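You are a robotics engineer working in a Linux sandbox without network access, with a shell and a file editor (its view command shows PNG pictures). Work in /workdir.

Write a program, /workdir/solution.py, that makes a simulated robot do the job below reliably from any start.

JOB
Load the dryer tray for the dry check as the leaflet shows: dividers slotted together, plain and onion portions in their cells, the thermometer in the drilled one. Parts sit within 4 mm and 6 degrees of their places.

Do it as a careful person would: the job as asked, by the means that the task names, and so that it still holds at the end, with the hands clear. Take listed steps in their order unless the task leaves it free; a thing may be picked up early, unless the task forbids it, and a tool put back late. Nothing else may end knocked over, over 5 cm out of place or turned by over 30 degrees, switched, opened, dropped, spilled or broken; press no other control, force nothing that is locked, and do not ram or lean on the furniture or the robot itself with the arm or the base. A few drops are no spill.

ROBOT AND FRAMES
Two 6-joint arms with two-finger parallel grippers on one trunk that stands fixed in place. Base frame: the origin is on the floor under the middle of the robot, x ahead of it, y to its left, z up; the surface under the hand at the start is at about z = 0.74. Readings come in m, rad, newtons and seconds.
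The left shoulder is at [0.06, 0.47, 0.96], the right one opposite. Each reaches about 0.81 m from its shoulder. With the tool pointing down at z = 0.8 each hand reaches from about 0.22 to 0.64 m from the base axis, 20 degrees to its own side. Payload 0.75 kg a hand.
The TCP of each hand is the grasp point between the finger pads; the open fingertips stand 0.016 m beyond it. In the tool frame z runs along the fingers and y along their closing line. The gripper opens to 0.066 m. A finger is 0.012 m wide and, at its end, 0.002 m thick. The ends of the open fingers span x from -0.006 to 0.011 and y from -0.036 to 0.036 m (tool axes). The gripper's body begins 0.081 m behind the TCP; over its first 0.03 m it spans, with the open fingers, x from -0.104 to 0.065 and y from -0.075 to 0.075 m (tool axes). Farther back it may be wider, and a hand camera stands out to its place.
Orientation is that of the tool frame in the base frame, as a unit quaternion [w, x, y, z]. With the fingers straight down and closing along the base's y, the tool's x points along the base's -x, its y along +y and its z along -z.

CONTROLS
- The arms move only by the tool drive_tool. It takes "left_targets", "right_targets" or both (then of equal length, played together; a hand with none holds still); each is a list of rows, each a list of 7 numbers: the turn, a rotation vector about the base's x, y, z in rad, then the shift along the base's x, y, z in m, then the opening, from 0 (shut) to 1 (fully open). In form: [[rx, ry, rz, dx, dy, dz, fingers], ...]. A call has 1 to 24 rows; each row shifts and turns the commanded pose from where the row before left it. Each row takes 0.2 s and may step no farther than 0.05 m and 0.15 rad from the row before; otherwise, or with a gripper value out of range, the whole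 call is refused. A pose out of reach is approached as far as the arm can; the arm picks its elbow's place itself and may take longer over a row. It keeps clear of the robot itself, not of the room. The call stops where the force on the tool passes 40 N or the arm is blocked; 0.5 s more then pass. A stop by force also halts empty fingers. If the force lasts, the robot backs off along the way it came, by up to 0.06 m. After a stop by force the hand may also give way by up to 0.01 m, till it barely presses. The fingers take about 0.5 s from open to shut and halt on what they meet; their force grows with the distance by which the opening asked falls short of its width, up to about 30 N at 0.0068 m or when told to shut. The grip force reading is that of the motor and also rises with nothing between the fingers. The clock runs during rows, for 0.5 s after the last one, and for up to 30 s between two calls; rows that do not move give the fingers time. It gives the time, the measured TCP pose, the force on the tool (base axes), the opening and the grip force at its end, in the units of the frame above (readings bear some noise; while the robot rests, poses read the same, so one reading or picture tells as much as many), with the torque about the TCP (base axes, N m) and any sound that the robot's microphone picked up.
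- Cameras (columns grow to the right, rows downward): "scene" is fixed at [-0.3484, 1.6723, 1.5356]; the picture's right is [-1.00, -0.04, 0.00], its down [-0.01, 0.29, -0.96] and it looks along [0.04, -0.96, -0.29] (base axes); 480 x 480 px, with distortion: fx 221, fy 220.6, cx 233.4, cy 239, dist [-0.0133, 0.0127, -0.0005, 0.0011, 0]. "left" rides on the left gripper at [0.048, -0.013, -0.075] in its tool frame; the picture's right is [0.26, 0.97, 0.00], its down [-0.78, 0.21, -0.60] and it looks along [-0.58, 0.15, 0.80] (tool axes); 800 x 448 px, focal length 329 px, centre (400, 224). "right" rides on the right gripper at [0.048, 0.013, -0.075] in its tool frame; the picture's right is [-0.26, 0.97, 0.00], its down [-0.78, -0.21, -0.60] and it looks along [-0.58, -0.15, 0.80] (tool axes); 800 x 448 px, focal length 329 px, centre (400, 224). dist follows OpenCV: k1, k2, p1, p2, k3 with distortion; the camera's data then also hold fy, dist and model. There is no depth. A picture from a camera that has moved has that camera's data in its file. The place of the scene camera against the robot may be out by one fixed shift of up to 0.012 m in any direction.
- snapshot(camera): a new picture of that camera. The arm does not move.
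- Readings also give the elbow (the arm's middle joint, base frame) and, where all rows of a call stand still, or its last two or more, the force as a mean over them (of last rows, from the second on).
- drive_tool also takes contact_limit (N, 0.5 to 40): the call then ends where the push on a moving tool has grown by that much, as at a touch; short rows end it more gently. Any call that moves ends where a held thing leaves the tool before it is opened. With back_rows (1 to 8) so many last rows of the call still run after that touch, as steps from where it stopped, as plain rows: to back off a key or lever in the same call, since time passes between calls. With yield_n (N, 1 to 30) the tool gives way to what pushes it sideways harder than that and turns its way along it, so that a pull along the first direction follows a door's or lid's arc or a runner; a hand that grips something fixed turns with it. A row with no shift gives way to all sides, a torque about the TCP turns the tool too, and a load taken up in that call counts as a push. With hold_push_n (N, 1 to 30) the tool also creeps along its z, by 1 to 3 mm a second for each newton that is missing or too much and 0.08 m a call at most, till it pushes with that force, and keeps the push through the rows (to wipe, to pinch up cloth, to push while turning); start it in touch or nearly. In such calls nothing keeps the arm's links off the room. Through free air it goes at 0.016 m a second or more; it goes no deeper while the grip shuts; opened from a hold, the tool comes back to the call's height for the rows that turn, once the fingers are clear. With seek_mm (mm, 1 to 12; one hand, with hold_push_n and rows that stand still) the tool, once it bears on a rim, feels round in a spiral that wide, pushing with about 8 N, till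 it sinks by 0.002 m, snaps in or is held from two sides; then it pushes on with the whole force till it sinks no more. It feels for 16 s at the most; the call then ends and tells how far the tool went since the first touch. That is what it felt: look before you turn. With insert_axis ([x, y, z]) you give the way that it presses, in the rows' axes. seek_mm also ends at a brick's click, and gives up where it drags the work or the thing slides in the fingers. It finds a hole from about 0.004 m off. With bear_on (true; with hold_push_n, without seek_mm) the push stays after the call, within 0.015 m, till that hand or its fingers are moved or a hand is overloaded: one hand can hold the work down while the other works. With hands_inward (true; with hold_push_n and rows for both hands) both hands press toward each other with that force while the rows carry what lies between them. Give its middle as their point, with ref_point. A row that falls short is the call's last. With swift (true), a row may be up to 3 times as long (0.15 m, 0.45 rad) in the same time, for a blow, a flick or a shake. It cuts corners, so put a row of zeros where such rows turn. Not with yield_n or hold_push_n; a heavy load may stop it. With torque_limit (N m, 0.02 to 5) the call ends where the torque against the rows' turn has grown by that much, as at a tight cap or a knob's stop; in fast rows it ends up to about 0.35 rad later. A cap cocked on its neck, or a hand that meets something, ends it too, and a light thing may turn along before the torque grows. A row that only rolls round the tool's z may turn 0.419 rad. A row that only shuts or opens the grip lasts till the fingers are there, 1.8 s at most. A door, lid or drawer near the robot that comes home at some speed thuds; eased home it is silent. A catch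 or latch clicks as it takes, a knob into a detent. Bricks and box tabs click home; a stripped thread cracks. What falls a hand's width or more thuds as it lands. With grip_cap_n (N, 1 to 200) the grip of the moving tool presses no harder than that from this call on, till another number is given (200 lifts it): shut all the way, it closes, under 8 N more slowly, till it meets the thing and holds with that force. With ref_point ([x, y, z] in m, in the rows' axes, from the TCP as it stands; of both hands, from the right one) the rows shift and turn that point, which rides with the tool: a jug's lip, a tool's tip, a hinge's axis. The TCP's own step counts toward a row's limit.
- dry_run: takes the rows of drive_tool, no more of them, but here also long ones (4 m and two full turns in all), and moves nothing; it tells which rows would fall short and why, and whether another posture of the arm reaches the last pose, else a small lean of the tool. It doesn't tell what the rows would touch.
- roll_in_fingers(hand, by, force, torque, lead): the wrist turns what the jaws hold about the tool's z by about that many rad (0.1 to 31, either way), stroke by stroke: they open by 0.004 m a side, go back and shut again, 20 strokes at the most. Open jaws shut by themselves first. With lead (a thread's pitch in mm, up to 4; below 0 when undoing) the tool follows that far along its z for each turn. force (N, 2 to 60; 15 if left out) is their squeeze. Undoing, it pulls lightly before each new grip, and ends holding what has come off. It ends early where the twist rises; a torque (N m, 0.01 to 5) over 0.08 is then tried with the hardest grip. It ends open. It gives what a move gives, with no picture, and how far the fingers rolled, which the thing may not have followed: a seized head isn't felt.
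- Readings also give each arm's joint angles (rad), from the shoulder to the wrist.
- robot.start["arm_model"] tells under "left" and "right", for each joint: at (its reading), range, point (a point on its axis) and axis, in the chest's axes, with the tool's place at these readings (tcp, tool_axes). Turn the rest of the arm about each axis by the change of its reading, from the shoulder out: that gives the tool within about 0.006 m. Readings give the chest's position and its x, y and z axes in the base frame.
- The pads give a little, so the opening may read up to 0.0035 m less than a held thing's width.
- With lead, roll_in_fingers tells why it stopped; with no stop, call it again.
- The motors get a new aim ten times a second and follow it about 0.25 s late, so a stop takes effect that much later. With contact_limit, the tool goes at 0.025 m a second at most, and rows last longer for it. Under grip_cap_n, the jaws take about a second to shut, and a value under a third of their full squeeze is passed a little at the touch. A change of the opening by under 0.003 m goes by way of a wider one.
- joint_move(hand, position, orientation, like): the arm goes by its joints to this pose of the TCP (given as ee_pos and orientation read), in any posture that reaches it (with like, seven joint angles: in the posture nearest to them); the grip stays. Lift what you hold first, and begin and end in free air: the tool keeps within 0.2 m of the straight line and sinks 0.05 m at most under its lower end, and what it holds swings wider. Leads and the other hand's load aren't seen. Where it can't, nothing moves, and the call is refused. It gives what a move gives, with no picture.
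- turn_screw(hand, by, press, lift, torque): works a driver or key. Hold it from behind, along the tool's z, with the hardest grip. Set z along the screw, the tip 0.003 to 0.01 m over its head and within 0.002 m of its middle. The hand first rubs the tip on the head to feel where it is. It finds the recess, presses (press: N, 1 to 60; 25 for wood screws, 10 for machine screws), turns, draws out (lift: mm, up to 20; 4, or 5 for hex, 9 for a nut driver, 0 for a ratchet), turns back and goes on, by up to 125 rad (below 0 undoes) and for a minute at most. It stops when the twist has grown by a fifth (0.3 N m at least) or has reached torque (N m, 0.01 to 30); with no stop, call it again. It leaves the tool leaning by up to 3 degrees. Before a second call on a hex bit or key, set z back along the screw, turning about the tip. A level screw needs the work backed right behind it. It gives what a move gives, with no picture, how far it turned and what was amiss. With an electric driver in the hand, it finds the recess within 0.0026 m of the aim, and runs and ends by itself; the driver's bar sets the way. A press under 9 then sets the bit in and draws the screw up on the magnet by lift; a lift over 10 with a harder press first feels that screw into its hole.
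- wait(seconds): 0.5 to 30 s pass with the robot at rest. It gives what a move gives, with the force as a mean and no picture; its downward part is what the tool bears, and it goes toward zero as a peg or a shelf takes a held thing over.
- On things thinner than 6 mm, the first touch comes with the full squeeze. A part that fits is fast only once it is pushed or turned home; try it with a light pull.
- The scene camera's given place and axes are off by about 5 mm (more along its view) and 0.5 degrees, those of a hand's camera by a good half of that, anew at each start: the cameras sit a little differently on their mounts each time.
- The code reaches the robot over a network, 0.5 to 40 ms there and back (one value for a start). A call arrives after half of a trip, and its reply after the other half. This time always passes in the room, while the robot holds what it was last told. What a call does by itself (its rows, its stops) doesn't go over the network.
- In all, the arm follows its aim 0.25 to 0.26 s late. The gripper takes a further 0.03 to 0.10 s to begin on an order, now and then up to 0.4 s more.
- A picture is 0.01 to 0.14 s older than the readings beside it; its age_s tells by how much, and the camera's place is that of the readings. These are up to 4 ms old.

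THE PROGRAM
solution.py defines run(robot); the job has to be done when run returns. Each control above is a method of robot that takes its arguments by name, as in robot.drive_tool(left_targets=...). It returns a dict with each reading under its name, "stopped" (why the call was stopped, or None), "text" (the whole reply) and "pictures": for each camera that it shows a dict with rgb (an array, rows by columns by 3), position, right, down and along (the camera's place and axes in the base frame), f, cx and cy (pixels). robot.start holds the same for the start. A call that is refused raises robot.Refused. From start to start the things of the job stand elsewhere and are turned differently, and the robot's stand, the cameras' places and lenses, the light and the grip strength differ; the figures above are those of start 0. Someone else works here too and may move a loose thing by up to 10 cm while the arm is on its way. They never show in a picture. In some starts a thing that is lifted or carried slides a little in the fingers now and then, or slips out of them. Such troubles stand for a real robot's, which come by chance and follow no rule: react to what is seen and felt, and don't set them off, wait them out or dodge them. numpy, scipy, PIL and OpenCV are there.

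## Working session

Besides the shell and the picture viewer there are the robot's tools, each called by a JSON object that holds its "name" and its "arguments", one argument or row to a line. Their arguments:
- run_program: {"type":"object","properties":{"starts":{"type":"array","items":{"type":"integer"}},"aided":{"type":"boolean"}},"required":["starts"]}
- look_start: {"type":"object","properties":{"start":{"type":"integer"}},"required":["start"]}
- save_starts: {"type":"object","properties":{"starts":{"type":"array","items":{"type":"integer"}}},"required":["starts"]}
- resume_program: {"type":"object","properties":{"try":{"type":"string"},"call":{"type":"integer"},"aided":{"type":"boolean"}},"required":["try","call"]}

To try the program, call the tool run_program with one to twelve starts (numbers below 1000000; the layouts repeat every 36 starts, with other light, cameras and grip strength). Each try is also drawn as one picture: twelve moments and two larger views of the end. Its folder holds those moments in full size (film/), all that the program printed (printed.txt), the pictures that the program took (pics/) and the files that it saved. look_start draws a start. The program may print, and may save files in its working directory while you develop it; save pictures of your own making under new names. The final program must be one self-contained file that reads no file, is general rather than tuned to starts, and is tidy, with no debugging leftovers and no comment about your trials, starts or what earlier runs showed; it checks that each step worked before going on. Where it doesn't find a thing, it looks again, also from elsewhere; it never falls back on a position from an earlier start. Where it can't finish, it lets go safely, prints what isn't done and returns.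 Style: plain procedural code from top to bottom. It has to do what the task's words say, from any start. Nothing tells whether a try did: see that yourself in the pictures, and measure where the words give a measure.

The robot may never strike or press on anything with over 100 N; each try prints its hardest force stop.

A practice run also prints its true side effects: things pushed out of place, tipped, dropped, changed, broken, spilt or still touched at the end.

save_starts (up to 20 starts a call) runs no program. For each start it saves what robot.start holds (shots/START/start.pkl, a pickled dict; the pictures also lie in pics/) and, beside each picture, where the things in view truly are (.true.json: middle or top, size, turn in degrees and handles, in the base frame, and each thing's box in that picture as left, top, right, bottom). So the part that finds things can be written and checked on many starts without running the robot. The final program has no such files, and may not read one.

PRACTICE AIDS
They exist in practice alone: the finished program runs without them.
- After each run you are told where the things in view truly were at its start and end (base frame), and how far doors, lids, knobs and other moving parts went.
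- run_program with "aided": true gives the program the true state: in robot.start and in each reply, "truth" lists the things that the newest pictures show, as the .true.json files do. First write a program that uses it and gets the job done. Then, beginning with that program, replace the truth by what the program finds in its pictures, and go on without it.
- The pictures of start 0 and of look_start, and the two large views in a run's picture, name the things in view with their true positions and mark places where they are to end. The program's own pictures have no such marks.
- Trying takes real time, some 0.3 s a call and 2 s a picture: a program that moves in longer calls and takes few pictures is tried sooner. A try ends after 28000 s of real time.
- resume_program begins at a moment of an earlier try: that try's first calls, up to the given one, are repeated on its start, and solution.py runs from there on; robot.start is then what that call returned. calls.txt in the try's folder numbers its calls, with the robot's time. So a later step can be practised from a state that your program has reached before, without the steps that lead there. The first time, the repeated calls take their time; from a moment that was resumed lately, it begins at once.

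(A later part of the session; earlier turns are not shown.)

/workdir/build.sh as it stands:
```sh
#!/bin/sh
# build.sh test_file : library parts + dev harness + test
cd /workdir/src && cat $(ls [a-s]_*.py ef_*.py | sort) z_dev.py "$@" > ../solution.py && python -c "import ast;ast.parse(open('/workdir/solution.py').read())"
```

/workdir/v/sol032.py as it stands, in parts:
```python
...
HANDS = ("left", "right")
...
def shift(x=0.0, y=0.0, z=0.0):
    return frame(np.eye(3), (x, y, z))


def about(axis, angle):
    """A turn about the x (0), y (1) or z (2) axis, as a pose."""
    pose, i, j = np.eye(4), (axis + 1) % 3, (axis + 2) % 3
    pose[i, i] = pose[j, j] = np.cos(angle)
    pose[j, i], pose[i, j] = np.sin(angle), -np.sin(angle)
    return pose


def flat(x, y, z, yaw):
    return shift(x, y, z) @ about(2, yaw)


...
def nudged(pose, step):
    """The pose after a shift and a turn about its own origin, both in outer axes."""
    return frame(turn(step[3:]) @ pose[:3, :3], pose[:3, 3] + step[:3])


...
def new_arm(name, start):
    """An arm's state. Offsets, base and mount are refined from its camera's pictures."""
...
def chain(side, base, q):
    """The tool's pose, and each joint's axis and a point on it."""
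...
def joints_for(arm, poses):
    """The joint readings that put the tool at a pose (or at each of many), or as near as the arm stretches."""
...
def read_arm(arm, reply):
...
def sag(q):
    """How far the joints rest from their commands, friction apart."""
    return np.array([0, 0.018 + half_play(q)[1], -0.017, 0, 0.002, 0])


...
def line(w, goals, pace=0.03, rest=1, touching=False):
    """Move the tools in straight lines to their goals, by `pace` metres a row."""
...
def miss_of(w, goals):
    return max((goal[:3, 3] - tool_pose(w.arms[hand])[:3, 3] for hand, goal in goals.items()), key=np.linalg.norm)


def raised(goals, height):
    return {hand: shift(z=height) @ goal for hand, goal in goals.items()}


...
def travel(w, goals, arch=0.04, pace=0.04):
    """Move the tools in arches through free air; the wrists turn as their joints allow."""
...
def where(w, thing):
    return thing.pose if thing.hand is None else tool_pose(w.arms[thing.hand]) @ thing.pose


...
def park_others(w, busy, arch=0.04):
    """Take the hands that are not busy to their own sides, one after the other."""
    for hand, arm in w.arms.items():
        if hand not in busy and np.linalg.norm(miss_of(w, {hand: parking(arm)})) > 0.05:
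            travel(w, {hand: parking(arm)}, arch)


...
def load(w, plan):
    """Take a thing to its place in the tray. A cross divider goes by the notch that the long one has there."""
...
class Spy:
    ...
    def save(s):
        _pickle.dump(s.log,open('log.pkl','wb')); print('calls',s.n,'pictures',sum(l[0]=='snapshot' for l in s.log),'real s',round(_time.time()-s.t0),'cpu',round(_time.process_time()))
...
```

```bash
cd /workdir && export OMP_NUM_THREADS=1 OPENBLAS_NUM_THREADS=1; cat > j4.py <<'E'
# per-joint play seen on reversals: commanded joint step less actual joint step
import pickle,glob,numpy as np,solution as S,sys
np.set_printoptions(precision=1,suppress=True,linewidth=220)
def steps(run,h):
    L=pickle.load(open(run+'/log.pkl','rb'));a=S.new_arm(h,L[0][2]);out=[];c=a.q-S.sag(a.q)
    for i,(n,kw,r) in enumerate(L):
        if n!='drive_tool': continue
        q0=a.q;t0=a.torques;S.read_arm(a,r)
        if h+'_targets' not in kw: continue
        R=np.array(kw[h+'_targets']);P=S.chain(a.side,a.given_base,q0-S.sag(q0))[0];P0=P
        for row in R: P=S.nudged(P,np.r_[row[3:6],row[:3]])
        dc=S.joints_for(a,P)-S.joints_for(a,P0)
        out.append((i,len(R),dc,a.q-q0,t0,a.torques,a.q,a.width))
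    return out
if __name__=='__main__':
    for i,n,dc,dq,t0,t1,q,wd in steps('runs/'+sys.argv[1],sys.argv[2]):
        if int(sys.argv[3])<=i<=int(sys.argv[4]): print(i,n,'dc',dc*1000,'dq',dq*1000,'tq',t1[:3],q[1:3])
E
python j4.py 032_start69 left 153 161; echo; python j4.py 032_start69 right 193 201; echo;  python j4.py 032_start87 right 501 508; cat v/e2.txt
```

```text
155 2 dc [ -3.6  14.3 -18.2   5.1 -20.4   5.9] dq [ -2.4  19.3 -19.6   5.3 -12.3   5. ] tq [ 0.5 -2.1  1.5] [1.  0.8]
156 4 dc [ -1.2   8.1  35.5 -12.1 -24.2   8.5] dq [ -3.7   2.2  43.9 -12.1 -37.6  14. ] tq [ 0.1 -1.6 -1.8] [1.  0.9]
157 2 dc [  8.    8.9 -43.3   8.3  22.  -13.9] dq [  5.5   4.4 -36.1   7.1  24.2 -16. ] tq [-0.5 -1.6  1.8] [1.  0.8]
158 2 dc [ -8.6   2.2  26.5  -7.4 -16.7  18.1] dq [ -5.1   5.   16.3  -4.1 -12.2  12. ] tq [-0.2 -1.5  2. ] [1.  0.9]
159 2 dc [  7.6   1.4 -26.7   5.6  12.6 -10.4] dq [  3.8   4.1 -26.    2.2  13.4  -5. ] tq [-0.4 -2.   1.7] [1.  0.8]
160 2 dc [ -7.   -0.6  25.9  -0.3 -10.    9.5] dq [ -3.4   1.3  24.5  -0.3 -11.1   9. ] tq [-0.  -1.7 -1.9] [1.  0.9]
161 4 dc [  7.1  15.1 -18.7 -10.4 -21.3   4.7] dq [  0.2  10.4 -12.4  -2.  -21.5   0. ] tq [ 0.1 -2.  -0.2] [1.1 0.8]

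195 2 dc [ 10.8  16.9 -23.3  -2.6 -16.   18.7] dq [ 10.4  19.1 -17.5  -3.9  -9.6  21. ] tq [-0.2 -2.5  1.5] [0.8 1.2]
196 4 dc [-11.   11.9  28.8   5.9 -25.1 -17.7] dq [-11.4  11.7  10.9   6.2 -28.  -17. ] tq [ 0.1 -2.6 -2. ] [0.8 1.2]
197 2 dc [11.7  0.8  1.7 -8.7 10.1 14.4] dq [ 7.2  4.8  0.6 -7.  11.3  8. ] tq [-0.4 -1.4  0.3] [0.8 1.2]
198 2 dc [ -6.7   1.  -19.5   6.8 -10.9  -8.6] dq [-1.2  0.7 -5.2  1.3 -6.7 -1. ] tq [ 0.1 -2.2  1.7] [0.8 1.2]
199 2 dc [ 0.  -0.  -0.   1.2  9.8 -0. ] dq [-0.4  0.1 -0.7  5.9  0.2 -4. ] tq [ 0.2 -1.   1.5] [0.8 1.2]
200 2 dc [ 0.1 -0.3 16.8 -8.8  3.  11.5] dq [-0.4  0.4 10.5 -7.1  5.2  4. ] tq [ 0.2 -1.1 -1.2] [0.8 1.2]
201 4 dc [  0.   17.3   1.6   6.3 -40.5   0.2] dq [ -0.5  13.3  -0.1   4.8 -29.2   3. ] tq [-0.2 -3.  -0.1] [0.9 1.2]

501 7 dc [   4.4   28.4  117.    16.9 -154.3  -29. ] dq [   3.5   34.    99.1   18.8 -141.9  -33. ] tq [-0.3 -1.  -1.2] [1.  0.9]
503 2 dc [  2.2   9.5   1.3 -10.6 -17.   15.4] dq [  1.5   8.3   5.5  -2.9 -13.6   7. ] tq [-0.9 -2.8  0.3] [1.  0.9]
504 2 dc [  0.    2.9 -22.7  -3.3  -2.3   1. ] dq [  1.6   1.5 -17.5  -9.1  -7.3   9. ] tq [-0.3 -1.8  1.3] [1.  0.9]
505 2 dc [ -6.7  -0.7  27.3   9.8  10.9 -15.6] dq [ -1.8   1.1  18.9   5.1   4.3 -12. ] tq [ 1.  -2.   0.4] [1.  0.9]
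506 2 dc [  0.1   1.3 -25.8  -0.6   1.9  12.2] dq [ -1.5   3.6 -19.1   4.8   6.6   0. ] tq [ 0.4 -1.3  1.8] [1.  0.9]
507 2 dc [ 7.8 -0.5 20.2 -8.4 -0.1  4.4] dq [ 1.5  0.1 24.1 -4.9 -8.9  8. ] tq [-0.3 -0.6 -0.9] [1.  0.9]
508 5 dc [ -0.1  30.8 -19.9  10.6 -45.7 -23.2] dq [  1.7  26.8 -24.    1.9 -32.9 -10. ] tq [-1.  -2.9  0.7] [1.  0.9]
```

```bash
cd /workdir && export OMP_NUM_THREADS=1 OPENBLAS_NUM_THREADS=1; cat > j5.py <<'E'
import glob,pickle,numpy as np
from j4 import *
D=[]
for k,run in enumerate(sorted(glob.glob('runs/03[12]*'))):
    for h in S.HANDS:
        st=steps(run,h);last=np.zeros(6)
        for i,n,dc,dq,t0,t1,q,wd in st:
            D.append(np.r_[k,h=='left',i,n,wd,dc*1000,dq*1000,t0,t1,q,last]);last=np.where(np.abs(dc)>0.003,np.sign(dc),last)
D=np.array(D);np.save('v/j5.npy',D)
E
python j5.py; cat > j6.py <<'E'
import numpy as np
np.set_printoptions(precision=1,suppress=True,linewidth=220)
D=np.load('v/j5.npy');D=D[D[:,3]==2];dc,dq,t0,t1,q,last=[D[:,5+6*i:11+6*i] for i in range(6)]
rev=(np.abs(dc[:,2])>14)&(np.sign(dc[:,2])==-last[:,2])
for lo,hi in((0.5,0.85),(0.85,0.95),(0.95,1.1),(1.1,1.3),(1.3,1.6),(1.6,2.6)):
    for s in(-1,1):
        m=rev&(q[:,2]>lo)&(q[:,2]<=hi)&(np.sign(dc[:,2])==s);p=(dc-dq)[m,2]*s
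        if m.any(): print(lo,hi,s,m.sum(),'play',np.percentile(p,[10,30,50,70,90]),'shoulder slip',np.percentile((dq-dc)[m&(np.abs(dc[:,1])<12),1],[10,50,90]))
for k in range(18):
    m=rev&(D[:,0]==k);print(k,[ (int((m&(D[:,1]==h)).sum()),round(np.median(((dc-dq)[:,2]*np.sign(dc[:,2]))[m&(D[:,1]==h)]),1)) for h in(0,1)])
E
python j6.py; cat v/e2.txt
```

```text
0.5 0.85 -1 74 play [-4.8  4.4  8.5 12.3 18.9] shoulder slip [-2.1 -0.4  4.1]
0.5 0.85 1 43 play [-2.8  2.6  5.4 10.  19.8] shoulder slip [-0.9  1.2  3.1]
0.85 0.95 -1 133 play [-1.3  5.1  8.6 12.7 18.9] shoulder slip [-1.8  0.7  6.3]
0.85 0.95 1 96 play [-0.4  3.5  8.3 12.2 18.2] shoulder slip [-0.4  1.   2.7]
0.95 1.1 -1 82 play [ 1.9  7.3 10.1 14.3 20.3] shoulder slip [-1.3 -0.   6.1]
0.95 1.1 1 52 play [-1.   5.5  8.7 13.2 17.5] shoulder slip [-2.2  0.9  2.3]
1.1 1.3 -1 88 play [ 4.5  8.6 11.  14.4 17.6] shoulder slip [-1.2 -0.1  4.5]
1.1 1.3 1 69 play [ 2.6  7.9  9.5 12.6 14.9] shoulder slip [0.1 0.5 1.7]
1.3 1.6 -1 104 play [ 5.6  8.8 11.5 13.8 18.3] shoulder slip [-1.8 -0.1  3.4]
1.3 1.6 1 87 play [ 5.   8.7 12.3 13.8 16.3] shoulder slip [-1.5  0.5  1.7]
1.6 2.6 -1 124 play [ 7.2  9.4 12.3 14.1 16.3] shoulder slip [-1.4 -0.1  1.9]
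1.6 2.6 1 139 play [ 6.1 10.1 12.1 13.7 16.1] shoulder slip [-1.   0.5  2.1]
0 [(58, np.float64(10.4)), (57, np.float64(11.4))]
1 [(43, np.float64(8.9)), (27, np.float64(8.8))]
2 [(76, np.float64(8.6)), (30, np.float64(10.9))]
3 [(14, np.float64(8.7)), (19, np.float64(9.5))]
4 [(33, np.float64(8.2)), (14, np.float64(16.0))]
5 [(21, np.float64(12.5)), (15, np.float64(13.8))]
6 [(13, np.float64(13.9)), (17, np.float64(14.0))]
7 [(25, np.float64(13.6)), (27, np.float64(10.3))]
8 [(26, np.float64(11.1)), (17, np.float64(11.5))]
9 [(10, np.float64(11.7)), (15, np.float64(15.0))]
10 [(59, np.float64(8.0)), (63, np.float64(9.6))]
11 [(20, np.float64(11.5)), (17, np.float64(15.0))]
12 [(38, np.float64(10.6)), (26, np.float64(12.1))]
13 [(19, np.float64(10.9)), (21, np.float64(10.8))]
14 [(13, np.float64(13.8)), (28, np.float64(7.5))]
15 [(23, np.float64(14.0)), (25, np.float64(11.7))]
16 [(48, np.float64(12.9)), (51, np.float64(13.9))]
17 [(43, np.float64(7.1)), (40, np.float64(9.2))]
```

```bash
cd /workdir && cat > src/t_set.py <<'E'
def run(robot):
    w = SimpleNamespace(robot=robot, arms={hand: new_arm(hand, robot.start) for hand in HANDS}, things=[])
    G=globals();sl,hp,wr=split_long,half_play,without_reversal
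    def splitter(n):
        def f(rows):
            rows=sl(rows);return {h:[[v/n for v in r[:6]]+r[6:] for r in R[:-1] for _ in range(n)]+R[-1:] for h,R in rows.items()}
        return f
    rng=np.random.default_rng(1)
    for hand,arm in w.arms.items():
        park_others(w,[hand])
        for x,y,lean in((0.49,-0.02,0.35),(0.49,0.1,0.1)):
            base=flat(x,y*arm.side,0.83,-np.pi/2*arm.side)@about(1,np.pi-lean)
            G['split_long'],G['half_play'],G['without_reversal']=sl,hp,wr
            travel(w,{hand:base});res={}
            for k in range(14):
                d=shift(*rng.normal(0,0.002,2),-0.008)
                for name,n,e,rv in(('A',1,0.0075,1),('B3',3,0.0075,1),('D',1,0.0045,1),('E3n',3,0.0075,0)):
                    G['split_long'],G['half_play'],G['without_reversal']=sl,hp,wr
                    line(w,{hand:shift(z=0.03)@base},0.03,rest=0);line(w,{hand:base},0.012,rest=2)
                    G['split_long']=splitter(n);G['half_play']=lambda q,e=e:hp(q)*[1,1,e/0.0075,1,1,1];G['without_reversal']=wr if rv else (lambda a,q:q)
                    goals={hand:d@base};m=[]
                    for it in range(3):
                        line(w,goals,0.008);m.append(miss_of(w,goals)*1000)
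                    res.setdefault(name,[]).append(m)
            print(hand,arm.q.round(2))
            for name,m in res.items():
                m=np.array(m);xy=np.abs(m[...,:2]).max(2);print('  ',name,'xy rms',np.sqrt((xy**2).mean(0)),'z',np.sqrt((m[...,2]**2).mean(0)),'ok by',(np.minimum.accumulate(xy,1)<0.9).sum(0))
E
./build.sh t_set.py; cat v/e2.txt
```

```text
(no output)
```

{"name": "run_program", "arguments": {
  "starts": [69,87],
  "aided": true
}}

```text
start 69: the program crashed; ended at 9 s after 4 calls; force stops 1, the hardest at 40 N; side effects: none; picture: runs/036_start69/film.png
truly, at the start (base frame, m): dryer tray middle [0.579, -0.03, 0.758], turned -90.0 degrees; long divider middle [0.431, -0.03, 0.756], turned -90.0 degrees; cross divider middle [0.347, 0.085, 0.756], turned -90.0 degrees; cross divider middle [0.348, -0.145, 0.756], turned -90.0 degrees; cross divider middle [0.387, 0.085, 0.756], turned -90.0 degrees; cross divider middle [0.388, -0.145, 0.756], turned -90.0 degrees; plain beef portion middle [0.345, 0.249, 0.759], turned -176.0 degrees; plain beef portion middle [0.369, 0.438, 0.757], turned 40.0 degrees; plain beef portion middle [0.53, 0.285, 0.759], turned -2.0 degrees; plain beef portion middle [0.538, 0.395, 0.759], turned -95.0 degrees; onion beef portion middle [0.386, -0.345, 0.759], turned 3.0 degrees; onion beef portion middle [0.414, -0.475, 0.759], turned -109.0 degrees; onion beef portion middle [0.506, -0.345, 0.759], turned -5.0 degrees; onion beef portion middle [0.521, -0.467, 0.759], turned -56.0 degrees; onion beef portion middle [0.644, -0.377, 0.759], turned 114.0 degrees; drilled onion portion middle [0.634, -0.537, 0.751], turned 2.0 degrees
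truly, at the end (base frame, m): dryer tray middle [0.579, -0.03, 0.758], turned -90.0 degrees; long divider middle [0.431, -0.03, 0.756], turned -90.0 degrees; cross divider middle [0.347, 0.085, 0.756], turned -90.0 degrees; cross divider middle [0.348, -0.145, 0.756], turned -90.0 degrees; cross divider middle [0.387, 0.085, 0.756], turned -90.0 degrees; cross divider middle [0.388, -0.145, 0.756], turned -90.0 degrees; plain beef portion middle [0.345, 0.249, 0.759], turned -176.0 degrees; plain beef portion middle [0.369, 0.438, 0.757], turned 40.0 degrees; plain beef portion middle [0.53, 0.285, 0.759], turned -2.0 degrees; plain beef portion middle [0.538, 0.395, 0.759], turned -95.0 degrees; onion beef portion middle [0.386, -0.345, 0.759], turned 3.0 degrees; onion beef portion middle [0.414, -0.475, 0.759], turned -109.0 degrees; onion beef portion middle [0.506, -0.345, 0.759], turned -5.0 degrees; onion beef portion middle [0.521, -0.467, 0.759], turned -56.0 degrees; onion beef portion middle [0.644, -0.377, 0.759], turned 114.0 degrees; drilled onion portion middle [0.634, -0.537, 0.751], turned 2.0 degrees
Traceback (most recent call last):
  File "solution.py", line 233, in follow
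    drive(w, split_long({hand: rows_for(w.arms[hand], commands + commands[-1:] * rest, w.arms[hand].fingers)
    ~~~~~^^^^^^^^^^^^^^^^^^^^^^^^^^^^^^^^^^^^^^^^^^^^^^^^^^^^^^^^^^^^^^^^^^^^^^^^^^^^^^^^^^^^^^^^^^^^^^^^^^^
  File "solution.py", line 223, in drive
    raise Trouble("a move was stopped: " + reply["stopped"])
<run_path>.Trouble: a move was stopped: stopped in row 3 (left hand): the force on the tool passed its limit at 40 N (the readings are from after the stop); the commanded pose is now the measured one

During handling of the above exception, another exception occurred:

Traceback (most recent call last):
  File "solution.py", line 2140, in run
    line(w,{hand:shift(z=0.03)@base},0.03,rest=0);line(w,{hand:base},0.012,rest=2)
                                                  ~~~~^^^^^^^^^^^^^^^^^^^^^^^^^^^^
  File "solution.py", line 269, in line
    follow(w, paths, rest, touching)
    ~~~~~~^^^^^^^^^^^^^^^^^^^^^^^^^^
  File "solution.py", line 238, in follow
    note(w, "by turns", str(stop)[:60], [w.arms[hand].q[1:3].round(2).tolist() for hand in paths])
    ~~~~^^^^^^^^^^^^^^^^^^^^^^^^^^^^^^^^^^^^^^^^^^^^^^^^^^^^^^^^^^^^^^^^^^^^^^^^^^^^^^^^^^^^^^^^^^
  File "solution.py", line 2104, in note
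    if not hasattr(thing,'name'): print(R.n,what,thing if thing is not None else '',v if v is not None else '',*more,file=R.out,flush=True);return
                                  ~~~~~^^^^^^^^^^^^^^^^^^^^^^^^^^^^^^^^^^^^^^^^^^^^^^^^^^^^^^^^^^^^^^^^^^^^^^^^^^^^^^^^^^^^^^^^^^^^^^^^^^^^
AttributeError: 'function' object has no attribute 'write'

start 87: the program ran to its end; ended at 1936 s after 1127 calls; force stops 0; side effects: none; picture: runs/036_start87/film.png
truly, at the start (base frame, m): dryer tray middle [0.629, 0.07, 0.758], turned -90.0 degrees; long divider middle [0.48, 0.07, 0.756], turned -90.0 degrees; cross divider middle [0.397, 0.185, 0.756], turned -90.0 degrees; cross divider middle [0.397, -0.045, 0.756], turned -90.0 degrees; cross divider middle [0.437, 0.185, 0.756], turned -90.0 degrees; cross divider middle [0.437, -0.045, 0.756], turned -90.0 degrees; plain beef portion middle [0.5, 0.432, 0.759], turned 97.0 degrees; plain beef portion middle [0.506, 0.592, 0.751], turned 134.0 degrees; plain beef portion middle [0.594, 0.401, 0.759], turned 177.0 degrees; plain beef portion middle [0.775, 0.469, 0.755], turned -54.0 degrees; onion beef portion middle [0.436, -0.245, 0.759], turned 3.0 degrees; onion beef portion middle [0.485, -0.445, 0.751], turned 30.0 degrees; onion beef portion middle [0.556, -0.245, 0.759], turned -5.0 degrees; onion beef portion middle [0.556, -0.335, 0.759], turned 2.0 degrees; onion beef portion middle [0.695, -0.337, 0.759], turned -88.0 degrees; drilled onion portion middle [0.618, -0.448, 0.751], turned -24.0 degrees
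truly, at the end (base frame, m): dryer tray middle [0.629, 0.07, 0.758], turned -90.0 degrees; long divider middle [0.48, 0.07, 0.756], turned -90.0 degrees; cross divider middle [0.397, 0.185, 0.756], turned -90.0 degrees; cross divider middle [0.397, -0.045, 0.756], turned -90.0 degrees; cross divider middle [0.437, 0.185, 0.756], turned -90.0 degrees; cross divider middle [0.437, -0.045, 0.756], turned -90.0 degrees; plain beef portion middle [0.5, 0.432, 0.759], turned 97.0 degrees; plain beef portion middle [0.506, 0.592, 0.751], turned 134.0 degrees; plain beef portion middle [0.594, 0.401, 0.759], turned 177.0 degrees; plain beef portion middle [0.775, 0.469, 0.755], turned -54.0 degrees; onion beef portion middle [0.436, -0.245, 0.759], turned 3.0 degrees; onion beef portion middle [0.556, -0.245, 0.759], turned -5.0 degrees; button thermometer middle [0.651, 0.607, 0.76], turned -24.0 degrees; green board middle [0.553, 0.07, 0.744], turned -90.0 degrees; red t-shirt middle [0.89, 0.03, 0.779]; tray leaflet middle [0.87, -0.315, 0.873], turned -89.0 degrees
left [ 0.8  1.2  0.4  0.3  1.4 -0.8]
   A xy rms [9.7 8.3 8.4] z [18.5 15.4 11.9] ok by [1 1 2]
   B3 xy rms [8.9 8.5 9.3] z [15.6 15.4 15.7] ok by [1 1 1]
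   D xy rms [8.8 8.6 8.3] z [17.5 15.3 13.4] ok by [0 2 3]
   E3n xy rms [7.3 9.2 8.4] z [14.1 16.8 18. ] ok by [0 1 1]
left [ 0.7  0.9  1.   0.1  1.2 -0.9]
   A xy rms [1.2 1.4 1.7] z [1.8 2.  2.7] ok by [6 8 9]
   B3 xy rms [1.5 1.5 1.2] z [1.3 2.3 2.1] ok by [ 3  6 11]
   D xy rms [0.9 0.8 0.5] z [1.3 1.7 1. ] ok by [ 9 14 14]
   E3n xy rms [1.5 1.4 1.6] z [1.3 2.1 1.7] ok by [3 6 9]
right [ 0.8  1.1  0.5  0.2  1.3 -0.8]
   A xy rms [11.1  8.8 10.1] z [20.4 13.4 18.1] ok by [0 3 4]
   B3 xy rms [ 9.3  9.7 10.7] z [16.1 15.2 19.8] ok by [1 2 2]
   D xy rms [10.1 10.3 10.2] z [16.6 16.7 18.3] ok by [1 3 3]
   E3n xy rms [ 9.3 10.1  9.6] z [15.5 17.5 14.6] ok by [1 4 4]
right [ 0.7  0.9  1.   0.1  1.2 -0.9]
   A xy rms [1.7 2.4 1.9] z [1.9 3.1 2.9] ok by [3 3 6]
   B3 xy rms [1.8 1.9 1.7] z [2.  2.4 2.3] ok by [3 7 8]
   D xy rms [1.2 1.3 1.1] z [1.4 1.4 1.7] ok by [ 4  6 11]
   E3n xy rms [2.  1.4 1.3] z [2.1 2.6 2.2] ok by [5 8 9]
```

```bash
cd /workdir && cat > src/t_set.py <<'E'
import pickle
def run(robot):
    w = SimpleNamespace(robot=robot, arms={hand: new_arm(hand, robot.start) for hand in HANDS}, things=[])
    G=globals();hp=half_play;G['note']=lambda *a:None;out=[]
    rng=np.random.default_rng(int(robot.start['left_ee_pos'][0]*1e4))
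    V=[[1,1,1,1,1,1],[1,1,.75,1,1,1],[1,1,.55,1,1,1],[1,1,.35,1,1,1],[.6,1,.55,.6,.6,.6],[1,.8,.55,1,1,1]]
    for hand,arm in w.arms.items():
        park_others(w,[hand])
        for x,y,lean in((0.49,0.03,0.3),(0.49,0.1,0.1),(0.40,0.1,0.1),(0.42,0.3,0.1)):
            base=flat(x,y*arm.side,0.81,-np.pi/2*arm.side)@about(1,np.pi-lean)
            G['half_play']=hp
            travel(w,{hand:shift(z=0.04)@base})
            for k in range(5):
                d=shift(*rng.normal(0,0.002,2),-0.008)
                for j,v in enumerate(V):
                  try:
                    G['half_play']=lambda q,v=v:hp(q)*v
                    line(w,{hand:shift(z=0.03)@base},0.03,rest=0);line(w,{hand:base},0.012,rest=2)
                    goals={hand:d@base};m=[]
                    for it in range(3):
                        line(w,goals,0.008);m.append(miss_of(w,goals)*1000)
                    line(w,raised(goals,-0.02),0.006);m.append(miss_of(w,raised(goals,-0.02))*1000)
                    out.append(np.r_[arm.side,x,y,j,arm.q[2],np.ravel(m)])
                  except Trouble as e: print(str(e)[:40])
    np.save('set.npy',out)
E
./build.sh t_set.py; cat v/e2.txt
```

```text
0 46 [0.02 0.47 0.79 0.92] [0.45 0.38 0.06 0.06] [-0.79 -0.56  0.67  0.66] [0.9  1.23 0.91 0.98]
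1 87 [0.18 0.13 0.62 0.86] [0.53 0.68 0.13 0.08] [-0.95 -1.42  0.24  0.52] [1.45 2.06 0.8  0.95]
2 419 [-0.12  0.15  0.94  0.95] [0.8  0.78 0.04 0.04] [-4.81 -3.86  0.39  0.7 ] [2.02 2.9  0.98 0.99]
0 46 [0.02 0.47 0.79 0.92] [0.45 0.38 0.06 0.06] [-0.78 -0.56  0.67  0.66] [0.9  1.22 0.91 0.98]
1 87 [0.18 0.13 0.62 0.86] [0.53 0.69 0.13 0.08] [-0.94 -1.4   0.24  0.52] [1.45 2.04 0.81 0.95]
2 419 [-0.11  0.15  0.94  0.96] [0.77 0.78 0.04 0.04] [-4.74 -3.86  0.38  0.7 ] [1.99 2.93 0.99 0.99]
```

{"name": "run_program", "arguments": {
  "starts": [69,58,64],
  "aided": true
}}

```text
start 69: the program ran to its end; ended at 1899 s after 1450 calls; force stops 0; side effects: none; picture: runs/037_start69/film.png
truly, at the start (base frame, m): dryer tray middle [0.579, -0.03, 0.758], turned -90.0 degrees; long divider middle [0.431, -0.03, 0.756], turned -90.0 degrees; cross divider middle [0.347, 0.085, 0.756], turned -90.0 degrees; cross divider middle [0.348, -0.145, 0.756], turned -90.0 degrees; cross divider middle [0.387, 0.085, 0.756], turned -90.0 degrees; cross divider middle [0.388, -0.145, 0.756], turned -90.0 degrees; plain beef portion middle [0.345, 0.249, 0.759], turned -176.0 degrees; plain beef portion middle [0.369, 0.438, 0.757], turned 40.0 degrees; plain beef portion middle [0.53, 0.285, 0.759], turned -2.0 degrees; plain beef portion middle [0.538, 0.395, 0.759], turned -95.0 degrees; onion beef portion middle [0.386, -0.345, 0.759], turned 3.0 degrees; onion beef portion middle [0.414, -0.475, 0.759], turned -109.0 degrees; onion beef portion middle [0.506, -0.345, 0.759], turned -5.0 degrees; onion beef portion middle [0.521, -0.467, 0.759], turned -56.0 degrees; onion beef portion middle [0.644, -0.377, 0.759], turned 114.0 degrees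; drilled onion portion middle [0.634, -0.537, 0.751], turned 2.0 degrees
truly, at the end (base frame, m): dryer tray middle [0.579, -0.03, 0.758], turned -90.0 degrees; long divider middle [0.431, -0.03, 0.756], turned -90.0 degrees; cross divider middle [0.347, 0.085, 0.756], turned -90.0 degrees; cross divider middle [0.348, -0.145, 0.756], turned -90.0 degrees; cross divider middle [0.387, 0.085, 0.756], turned -90.0 degrees; cross divider middle [0.388, -0.145, 0.756], turned -90.0 degrees; plain beef portion middle [0.345, 0.249, 0.759], turned -176.0 degrees; plain beef portion middle [0.369, 0.438, 0.757], turned 40.0 degrees; plain beef portion middle [0.53, 0.285, 0.759], turned -2.0 degrees; plain beef portion middle [0.538, 0.395, 0.759], turned -95.0 degrees; onion beef portion middle [0.386, -0.345, 0.759], turned 3.0 degrees; onion beef portion middle [0.414, -0.475, 0.759], turned -109.0 degrees; onion beef portion middle [0.506, -0.345, 0.759], turned -5.0 degrees; onion beef portion middle [0.644, -0.377, 0.759], turned 114.0 degrees; button thermometer middle [0.721, 0.333, 0.76], turned -151.0 degrees; green board middle [0.503, -0.03, 0.744], turned -90.0 degrees

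start 58: the program ran to its end; ended at 1884 s after 1450 calls; force stops 0; side effects: none; picture: runs/037_start58/film.png
truly, at the start (base frame, m): dryer tray middle [0.528, 0.07, 0.758], turned -90.0 degrees; long divider middle [0.38, 0.07, 0.756], turned -90.0 degrees; cross divider middle [0.282, 0.168, 0.756], turned 83.0 degrees; cross divider middle [0.337, 0.185, 0.756], turned -90.0 degrees; cross divider middle [0.338, -0.045, 0.756], turned -90.0 degrees; plain beef portion middle [0.355, 0.385, 0.759], turned 4.0 degrees; plain beef portion middle [0.412, 0.519, 0.759], turned 48.0 degrees; plain beef portion middle [0.48, 0.385, 0.759], turned -2.0 degrees; plain beef portion middle [0.673, 0.413, 0.756], turned 10.0 degrees; onion beef portion middle [0.348, -0.271, 0.759], turned -88.0 degrees; onion beef portion middle [0.36, -0.418, 0.755], turned -75.0 degrees; onion beef portion middle [0.456, -0.245, 0.759], turned -5.0 degrees; onion beef portion middle [0.463, -0.394, 0.757], turned -137.0 degrees; onion beef portion middle [0.576, -0.245, 0.759], turned 3.0 degrees; drilled onion portion middle [0.576, -0.335, 0.759], turned -2.0 degrees; button thermometer middle [0.58, 0.386, 0.763], turned -14.0 degrees
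truly, at the end (base frame, m): dryer tray middle [0.527, 0.07, 0.758], turned -90.0 degrees; long divider middle [0.38, 0.07, 0.756], turned -90.0 degrees; cross divider middle [0.282, 0.168, 0.756], turned 83.0 degrees; cross divider middle [0.272, -0.073, 0.756], turned -84.0 degrees; cross divider middle [0.337, 0.185, 0.756], turned -90.0 degrees; cross divider middle [0.338, -0.045, 0.756], turned -90.0 degrees; plain beef portion middle [0.355, 0.385, 0.759], turned 4.0 degrees; plain beef portion middle [0.412, 0.519, 0.759], turned 48.0 degrees; plain beef portion middle [0.48, 0.385, 0.759], turned -2.0 degrees; plain beef portion middle [0.673, 0.413, 0.756], turned 10.0 degrees; onion beef portion middle [0.334, -0.244, 0.759], turned -86.0 degrees; onion beef portion middle [0.36, -0.418, 0.755], turned -75.0 degrees; onion beef portion middle [0.456, -0.245, 0.759], turned -5.0 degrees; onion beef portion middle [0.463, -0.394, 0.757], turned -137.0 degrees; onion beef portion middle [0.576, -0.245, 0.759], turned 3.0 degrees; drilled onion portion middle [0.576, -0.335, 0.759], turned -2.0 degrees

start 64: the program ran to its end; ended at 1858 s after 1450 calls; force stops 0; side effects: none; picture: runs/037_start64/film.png
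truly, at the start (base frame, m): dryer tray middle [0.529, 0.02, 0.758], turned -90.0 degrees; long divider middle [0.381, 0.02, 0.756], turned -90.0 degrees; cross divider middle [0.298, 0.135, 0.756], turned -90.0 degrees; cross divider middle [0.298, -0.095, 0.756], turned -90.0 degrees; cross divider middle [0.338, 0.135, 0.756], turned -90.0 degrees; cross divider middle [0.338, -0.095, 0.756], turned -90.0 degrees; plain beef portion middle [0.322, 0.332, 0.759], turned -159.0 degrees; plain beef portion middle [0.331, 0.476, 0.758], turned 9.0 degrees; plain beef portion middle [0.521, 0.532, 0.751], turned 13.0 degrees; plain beef portion middle [0.492, 0.378, 0.759], turned 17.0 degrees; onion beef portion middle [0.336, -0.295, 0.759], turned 3.0 degrees; onion beef portion middle [0.328, -0.411, 0.759], turned -96.0 degrees; onion beef portion middle [0.593, -0.448, 0.757], turned 106.0 degrees; onion beef portion middle [0.456, -0.385, 0.759], turned 2.0 degrees; onion beef portion middle [0.576, -0.295, 0.759], turned 3.0 degrees; drilled onion portion middle [0.427, -0.492, 0.751], turned 12.0 degrees
truly, at the end (base frame, m): dryer tray middle [0.527, 0.021, 0.758], turned -90.0 degrees; long divider middle [0.381, 0.02, 0.756], turned -90.0 degrees; cross divider middle [0.298, 0.135, 0.756], turned -90.0 degrees; cross divider middle [0.298, -0.095, 0.756], turned -90.0 degrees; cross divider middle [0.338, 0.135, 0.756], turned -90.0 degrees; cross divider middle [0.338, -0.095, 0.756], turned -90.0 degrees; plain beef portion middle [0.322, 0.332, 0.759], turned -159.0 degrees; plain beef portion middle [0.331, 0.476, 0.758], turned 9.0 degrees; plain beef portion middle [0.521, 0.532, 0.751], turned 13.0 degrees; plain beef portion middle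 [0.492, 0.378, 0.759], turned 17.0 degrees; onion beef portion middle [0.334, -0.295, 0.759], turned 2.0 degrees; onion beef portion middle [0.593, -0.448, 0.757], turned 106.0 degrees; onion beef portion middle [0.456, -0.385, 0.759], turned 2.0 degrees; onion beef portion middle [0.576, -0.295, 0.759], turned 3.0 degrees; button thermometer middle [0.691, 0.353, 0.76], turned -150.0 degrees; green board middle [0.453, 0.02, 0.744], turned -90.0 degrees
```

```bash
cd /workdir && cat > j7.py <<'E'
import numpy as np,glob,sys
np.set_printoptions(precision=2,suppress=True,linewidth=220)
D=np.vstack([np.load(f) for f in glob.glob(f'runs/{sys.argv[1]}*/set.npy')])
for p in np.unique(D[:,1:3],axis=0):
    d=D[(D[:,1:3]==p).all(1)];print(p,'q2',d[:,4].mean().round(2))
    for j in np.unique(d[:,3]):
        m=d[d[:,3]==j,5:].reshape(-1,4,3);xy=np.abs(m[...,:2]).max(2);print('  ',j,len(m),'xy rms',np.sqrt((xy**2).mean(0)),'z',np.sqrt((m[...,2]**2).mean(0)),'ok by',(np.minimum.accumulate(xy[:,:3],1)<0.9).sum(0),'low mean',m[:,3].mean(0))
E
python j7.py 037; cat v/e2.txt
```

```text
[0.4 0.1] q2 1.46
   0.0 30 xy rms [1.14 1.08 1.23 1.05] z [1.12 1.35 1.39 1.41] ok by [15 22 25] low mean [ 0.32 -0.07 -1.12]
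   1.0 30 xy rms [1.2  0.92 1.01 1.27] z [0.83 1.23 1.5  2.  ] ok by [14 24 26] low mean [-0.48 -0.12 -1.73]
   2.0 30 xy rms [1.51 1.31 1.31 1.76] z [1.09 1.41 1.33 2.03] ok by [12 20 22] low mean [-0.79  0.14 -1.74]
   3.0 30 xy rms [2.01 1.53 1.43 2.1 ] z [1.99 1.58 1.58 2.61] ok by [ 9 16 21] low mean [-1.47  0.34 -2.18]
   4.0 30 xy rms [1.48 0.91 1.14 1.32] z [1.35 1.4  1.3  2.1 ] ok by [11 22 27] low mean [-0.55 -0.29 -1.83]
   5.0 30 xy rms [1.37 1.25 0.91 1.88] z [1.32 1.37 1.24 2.09] ok by [13 19 29] low mean [-1.04  0.08 -1.83]
[0.42 0.3 ] q2 1.93
   0.0 30 xy rms [1.21 1.09 1.05 1.11] z [0.89 1.21 1.41 1.22] ok by [17 21 25] low mean [-0.16  0.18 -0.89]
   1.0 30 xy rms [1.51 1.27 1.14 1.14] z [0.96 1.14 1.27 1.84] ok by [18 22 28] low mean [-0.53  0.04 -1.55]
   2.0 30 xy rms [1.93 1.2  1.29 1.49] z [1.34 1.01 1.21 1.55] ok by [11 24 26] low mean [-0.55  0.15 -1.13]
   3.0 30 xy rms [2.58 1.44 1.49 1.68] z [1.35 1.36 1.69 1.51] ok by [ 5 20 22] low mean [-1.15 -0.13 -1.23]
   4.0 30 xy rms [1.6  0.87 1.07 1.44] z [0.9  1.4  1.51 1.74] ok by [10 23 25] low mean [-0.88 -0.17 -1.5 ]
   5.0 30 xy rms [1.82 1.16 1.23 1.78] z [0.87 0.98 1.21 1.85] ok by [11 21 25] low mean [-1.03  0.14 -1.63]
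[0.49 0.03] q2 0.84
   0.0 30 xy rms [1.93 1.29 1.05 1.3 ] z [2.1  2.14 1.85 2.31] ok by [ 5 16 23] low mean [ 0.24  0.29 -1.23]
   1.0 30 xy rms [1.59 1.11 1.12 1.15] z [2.02 1.59 2.   2.67] ok by [12 18 24] low mean [-0.15 -0.12 -2.06]
   2.0 30 xy rms [1.92 1.38 1.23 1.6 ] z [2.2  2.1  1.74 2.86] ok by [ 5 17 24] low mean [-0.5  -0.08 -2.21]
   3.0 30 xy rms [1.67 1.38 1.25 1.93] z [2.1  2.26 1.68 3.91] ok by [ 6 12 18] low mean [-1.09  0.02 -3.3 ]
   4.0 30 xy rms [1.66 1.09 1.13 1.45] z [2.56 1.71 1.49 3.29] ok by [ 9 21 24] low mean [-0.32  0.11 -2.51]
   5.0 30 xy rms [1.7  1.45 1.04 1.69] z [2.74 1.79 1.4  3.41] ok by [ 9 14 22] low mean [-0.91  0.03 -2.86]
[0.49 0.1 ] q2 1.01
   0.0 30 xy rms [1.38 1.26 1.32 1.28] z [1.02 2.19 2.13 2.06] ok by [15 19 22] low mean [ 0.28 -0.07 -1.07]
   1.0 30 xy rms [1.47 1.39 1.1  1.27] z [1.4  1.85 1.68 2.2 ] ok by [ 7 19 24] low mean [-0.64  0.05 -1.81]
   2.0 30 xy rms [1.39 1.38 1.06 1.76] z [2.19 1.59 1.59 2.92] ok by [ 8 15 23] low mean [-0.46 -0.13 -2.57]
   3.0 30 xy rms [1.62 1.64 1.39 2.25] z [2.01 2.17 1.84 4.12] ok by [ 7 16 19] low mean [-1.54 -0.04 -3.7 ]
   4.0 30 xy rms [1.52 1.18 1.   1.36] z [1.87 1.56 1.79 2.29] ok by [10 16 24] low mean [-0.56  0.04 -1.93]
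   5.0 30 xy rms [1.69 1.2  1.01 1.46] z [1.71 1.4  1.32 2.44] ok by [ 8 16 23] low mean [-0.76  0.04 -1.73]
0 46 [0.02 0.47 0.79 0.92] [0.45 0.38 0.06 0.06] [-0.79 -0.56  0.67  0.66] [0.9  1.23 0.91 0.98]
1 87 [0.18 0.13 0.62 0.86] [0.53 0.68 0.13 0.08] [-0.95 -1.42  0.24  0.52] [1.45 2.06 0.8  0.95]
2 419 [-0.12  0.15  0.94  0.95] [0.8  0.78 0.04 0.04] [-4.81 -3.86  0.39  0.7 ] [2.02 2.9  0.98 0.99]
0 46 [0.02 0.47 0.79 0.92] [0.45 0.38 0.06 0.06] [-0.78 -0.56  0.67  0.66] [0.9  1.22 0.91 0.98]
1 87 [0.18 0.13 0.62 0.86] [0.53 0.69 0.13 0.08] [-0.94 -1.4   0.24  0.52] [1.45 2.04 0.81 0.95]
2 419 [-0.11  0.15  0.94  0.96] [0.77 0.78 0.04 0.04] [-4.74 -3.86  0.38  0.7 ] [1.99 2.93 0.99 0.99]
```

```bash
cd /workdir && python - <<'E'
import glob,numpy as np
for f in sorted(glob.glob('runs/03[12]*/notes.txt')):
    for l in open(f):
        p=l.split()
        if 'inspect' in p: head=l.strip()
        if l.startswith('   ') and 'true' in p:
            e=np.array(p[4:6],float);t=np.array(p[-3:-1],float)
            if np.abs(e-t).max()>1.9: print(f[5:16],head[:4],head[22:],l.strip())
E
```

```text
031_start14 281  -61.1 -0.3 0.6 -0.0 -0.0 0.4 0.83 cross 147.6 0.0 off -0.1 -1.9 -0.6 y0.4 0.40/0.76 ok true 0.4 2.0 0.5
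031_start14 791  0.4 1.2 0.2 -0.0 -0.0 -0.1 0.63 drilled 196.8 -46.8 off 1.6 -0.1 -0.0 y0.1 0.38/0.86 ok true 1.2 3.8 0.5
031_start14 851  0.3 1.1 0.4 -0.0 -0.0 -0.1 0.63 drilled 196.8 -46.8 off 1.6 -0.1 -0.0 y0.1 0.61/0.97 ok true 0.2 1.8 0.5
031_start14 910  0.5 1.1 0.5 -0.0 -0.0 -0.1 0.64 drilled 196.8 -46.8 off 1.6 -0.1 -0.0 y0.1 0.49/0.39 ok true -1.8 -0.2 0.5
031_start42 242  -59.5 -0.0 0.1 0.0 -0.0 0.2 0.81 cross 49.2 0.0 off -0.1 -1.1 -0.2 y0.2 0.39/0.70 ok true 1.8 2.0 0.5
031_start42 288  -59.2 0.1 0.1 0.0 -0.0 0.2 0.81 cross 49.2 0.0 off -1.9 -5.3 -0.4 y0.0 0.37/0.64 BAD true 0.8 -2.0 0.5
031_start42 639  -186.6 0.5 0.1 -0.0 -0.0 0.0 0.69 onion 98.4 -46.8 off -3.9 -0.1 -0.2 y-0.3 0.94/0.97 BAD true -1.4 -0.2 0.5
031_start51 930  -190.7 -0.4 0.1 0.0 -0.0 0.4 0.69 onion 98.4 46.8 off -7.1 -0.2 -0.3 y-0.3 0.96/0.97 BAD true -2.4 0.2 0.5
031_start51 930  -190.7 -0.4 0.1 0.0 -0.0 0.4 0.69 plain -196.8 46.8 off -0.2 0.3 -0.3 y-0.5 0.95/0.98 ok true -0.2 -1.8 0.5
031_start51 930  -190.7 -0.4 0.1 0.0 -0.0 0.4 0.69 onion 98.4 -46.8 off -2.1 -1.6 -0.3 y0.1 0.92/0.92 ok true 0.6 -1.2 0.5
031_start51 930  -190.7 -0.4 0.1 0.0 -0.0 0.4 0.69 plain -196.8 -46.8 off 0.1 -0.3 -0.4 y-0.6 0.92/0.96 ok true 0.8 -2.2 0.5
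031_start51 987  -190.5 -0.5 0.1 0.0 -0.0 0.4 0.69 plain -196.8 46.8 off -0.2 0.3 -0.4 y-0.5 0.94/0.95 ok true -0.2 -1.8 0.5
031_start51 987  -190.5 -0.5 0.1 0.0 -0.0 0.4 0.69 onion 98.4 -46.8 off -1.7 -1.7 -0.3 y0.1 0.89/0.88 ok true 0.6 -1.2 0.5
031_start51 987  -190.5 -0.5 0.1 0.0 -0.0 0.4 0.69 plain -196.8 -46.8 off 0.2 -0.3 -0.4 y-0.6 0.91/0.96 ok true 0.8 -2.2 0.5
031_start51 1101  0.2 1.2 0.1 0.0 0.0 0.3 0.63 plain -196.8 46.8 off -0.3 0.4 -0.4 y-0.7 0.97/0.99 ok true -1.2 -1.8 0.5
031_start51 1101  0.2 1.2 0.1 0.0 0.0 0.3 0.63 plain -196.8 -46.8 off 0.3 -0.3 -0.4 y-0.5 0.98/0.99 ok true -0.2 -2.2 0.5
031_start55 199  0.5 -0.0 0.1 0.0 -0.0 0.1 0.51 long 0.0 0.0 off -2.0 -1.5 -0.3 y-0.3 0.60/0.81 BAD true 0.0 -1.0 0.5
031_start55 243  0.1 -0.0 0.1 0.0 0.0 0.1 0.55 long 0.0 0.0 off -0.1 0.5 0.0 y-0.0 0.64/0.91 ok true 2.0 0.0 0.5
031_start55 675  -0.3 0.0 0.1 0.0 0.0 0.2 0.59 plain -196.8 46.8 off 0.7 -0.6 -0.4 y0.4 0.97/0.99 ok true 0.8 -2.8 0.5
032_start58 223  0.0 -0.2 -0.0 0.0 -0.0 -0.0 0.56 cross 49.2 0.0 off -1.5 -0.8 -0.3 y0.5 0.36/0.91 ok true 0.8 2.0 0.5
032_start59 469  -139.8 0.2 0.2 -0.0 -0.0 -0.3 0.89 onion 196.8 46.8 off -0.3 0.1 -0.4 y0.1 0.93/0.89 ok true 0.2 -1.8 0.5
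032_start60 217  -58.9 0.4 -0.0 -0.0 -0.0 0.3 0.89 cross -49.2 0.0 off -0.7 -0.8 -0.5 y0.4 0.56/0.86 ok true -1.8 2.0 0.5
032_start60 267  -58.8 0.5 -0.1 -0.0 -0.0 0.3 0.88 cross -49.2 0.0 off -0.3 -4.6 -0.4 y0.5 0.60/0.85 BAD true -0.8 -2.0 0.5
032_start62 807  1.0 2.0 0.1 0.0 0.0 0.6 0.61 cross 147.6 0.0 off -1.6 0.5 -0.3 y-0.4 0.80/0.93 ok true -1.6 -1.5 0.5
032_start62 807  1.0 2.0 0.1 0.0 0.0 0.6 0.61 onion 196.8 46.8 off 1.9 0.6 -0.5 y-0.4 0.94/0.97 ok true 2.0 -2.3 0.5
032_start62 807  1.0 2.0 0.1 0.0 0.0 0.6 0.61 drilled 196.8 -46.8 off 1.4 0.7 -0.4 y0.2 0.95/0.99 ok true 1.4 -1.7 0.5
032_start64 193  0.5 0.1 0.1 0.0 -0.0 -0.0 0.57 long 0.0 0.0 off -0.3 -0.3 -0.3 y0.4 0.66/0.83 ok true 2.0 0.0 0.5
032_start64 452  -85.7 0.4 0.3 -0.0 0.0 0.3 0.91 onion 0.0 -46.8 off -3.1 1.1 -0.5 y0.3 0.94/0.85 BAD true -1.0 0.8 0.5
032_start66 841  0.2 1.3 0.1 0.0 0.0 0.4 0.59 plain -196.8 46.8 off 0.6 1.1 -0.0 y-0.2 0.98/0.99 ok true -0.2 -0.8 0.5
032_start66 841  0.2 1.3 0.1 0.0 0.0 0.4 0.59 plain -196.8 -46.8 off -0.0 2.9 -0.5 y-0.2 0.98/0.98 ok true -0.2 0.8 0.5
032_start67 210  0.7 -0.4 0.1 0.0 0.0 -0.1 0.59 long 0.0 0.0 off 3.2 0.5 -0.3 y0.4 0.65/0.79 BAD true 1.0 1.0 0.5
032_start68 623  -91.7 -1.0 0.3 -0.0 0.0 0.3 0.90 onion 0.0 -46.8 off 0.0 1.1 0.0 y0.4 0.92/0.89 ok true 2.0 0.8 0.5
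```

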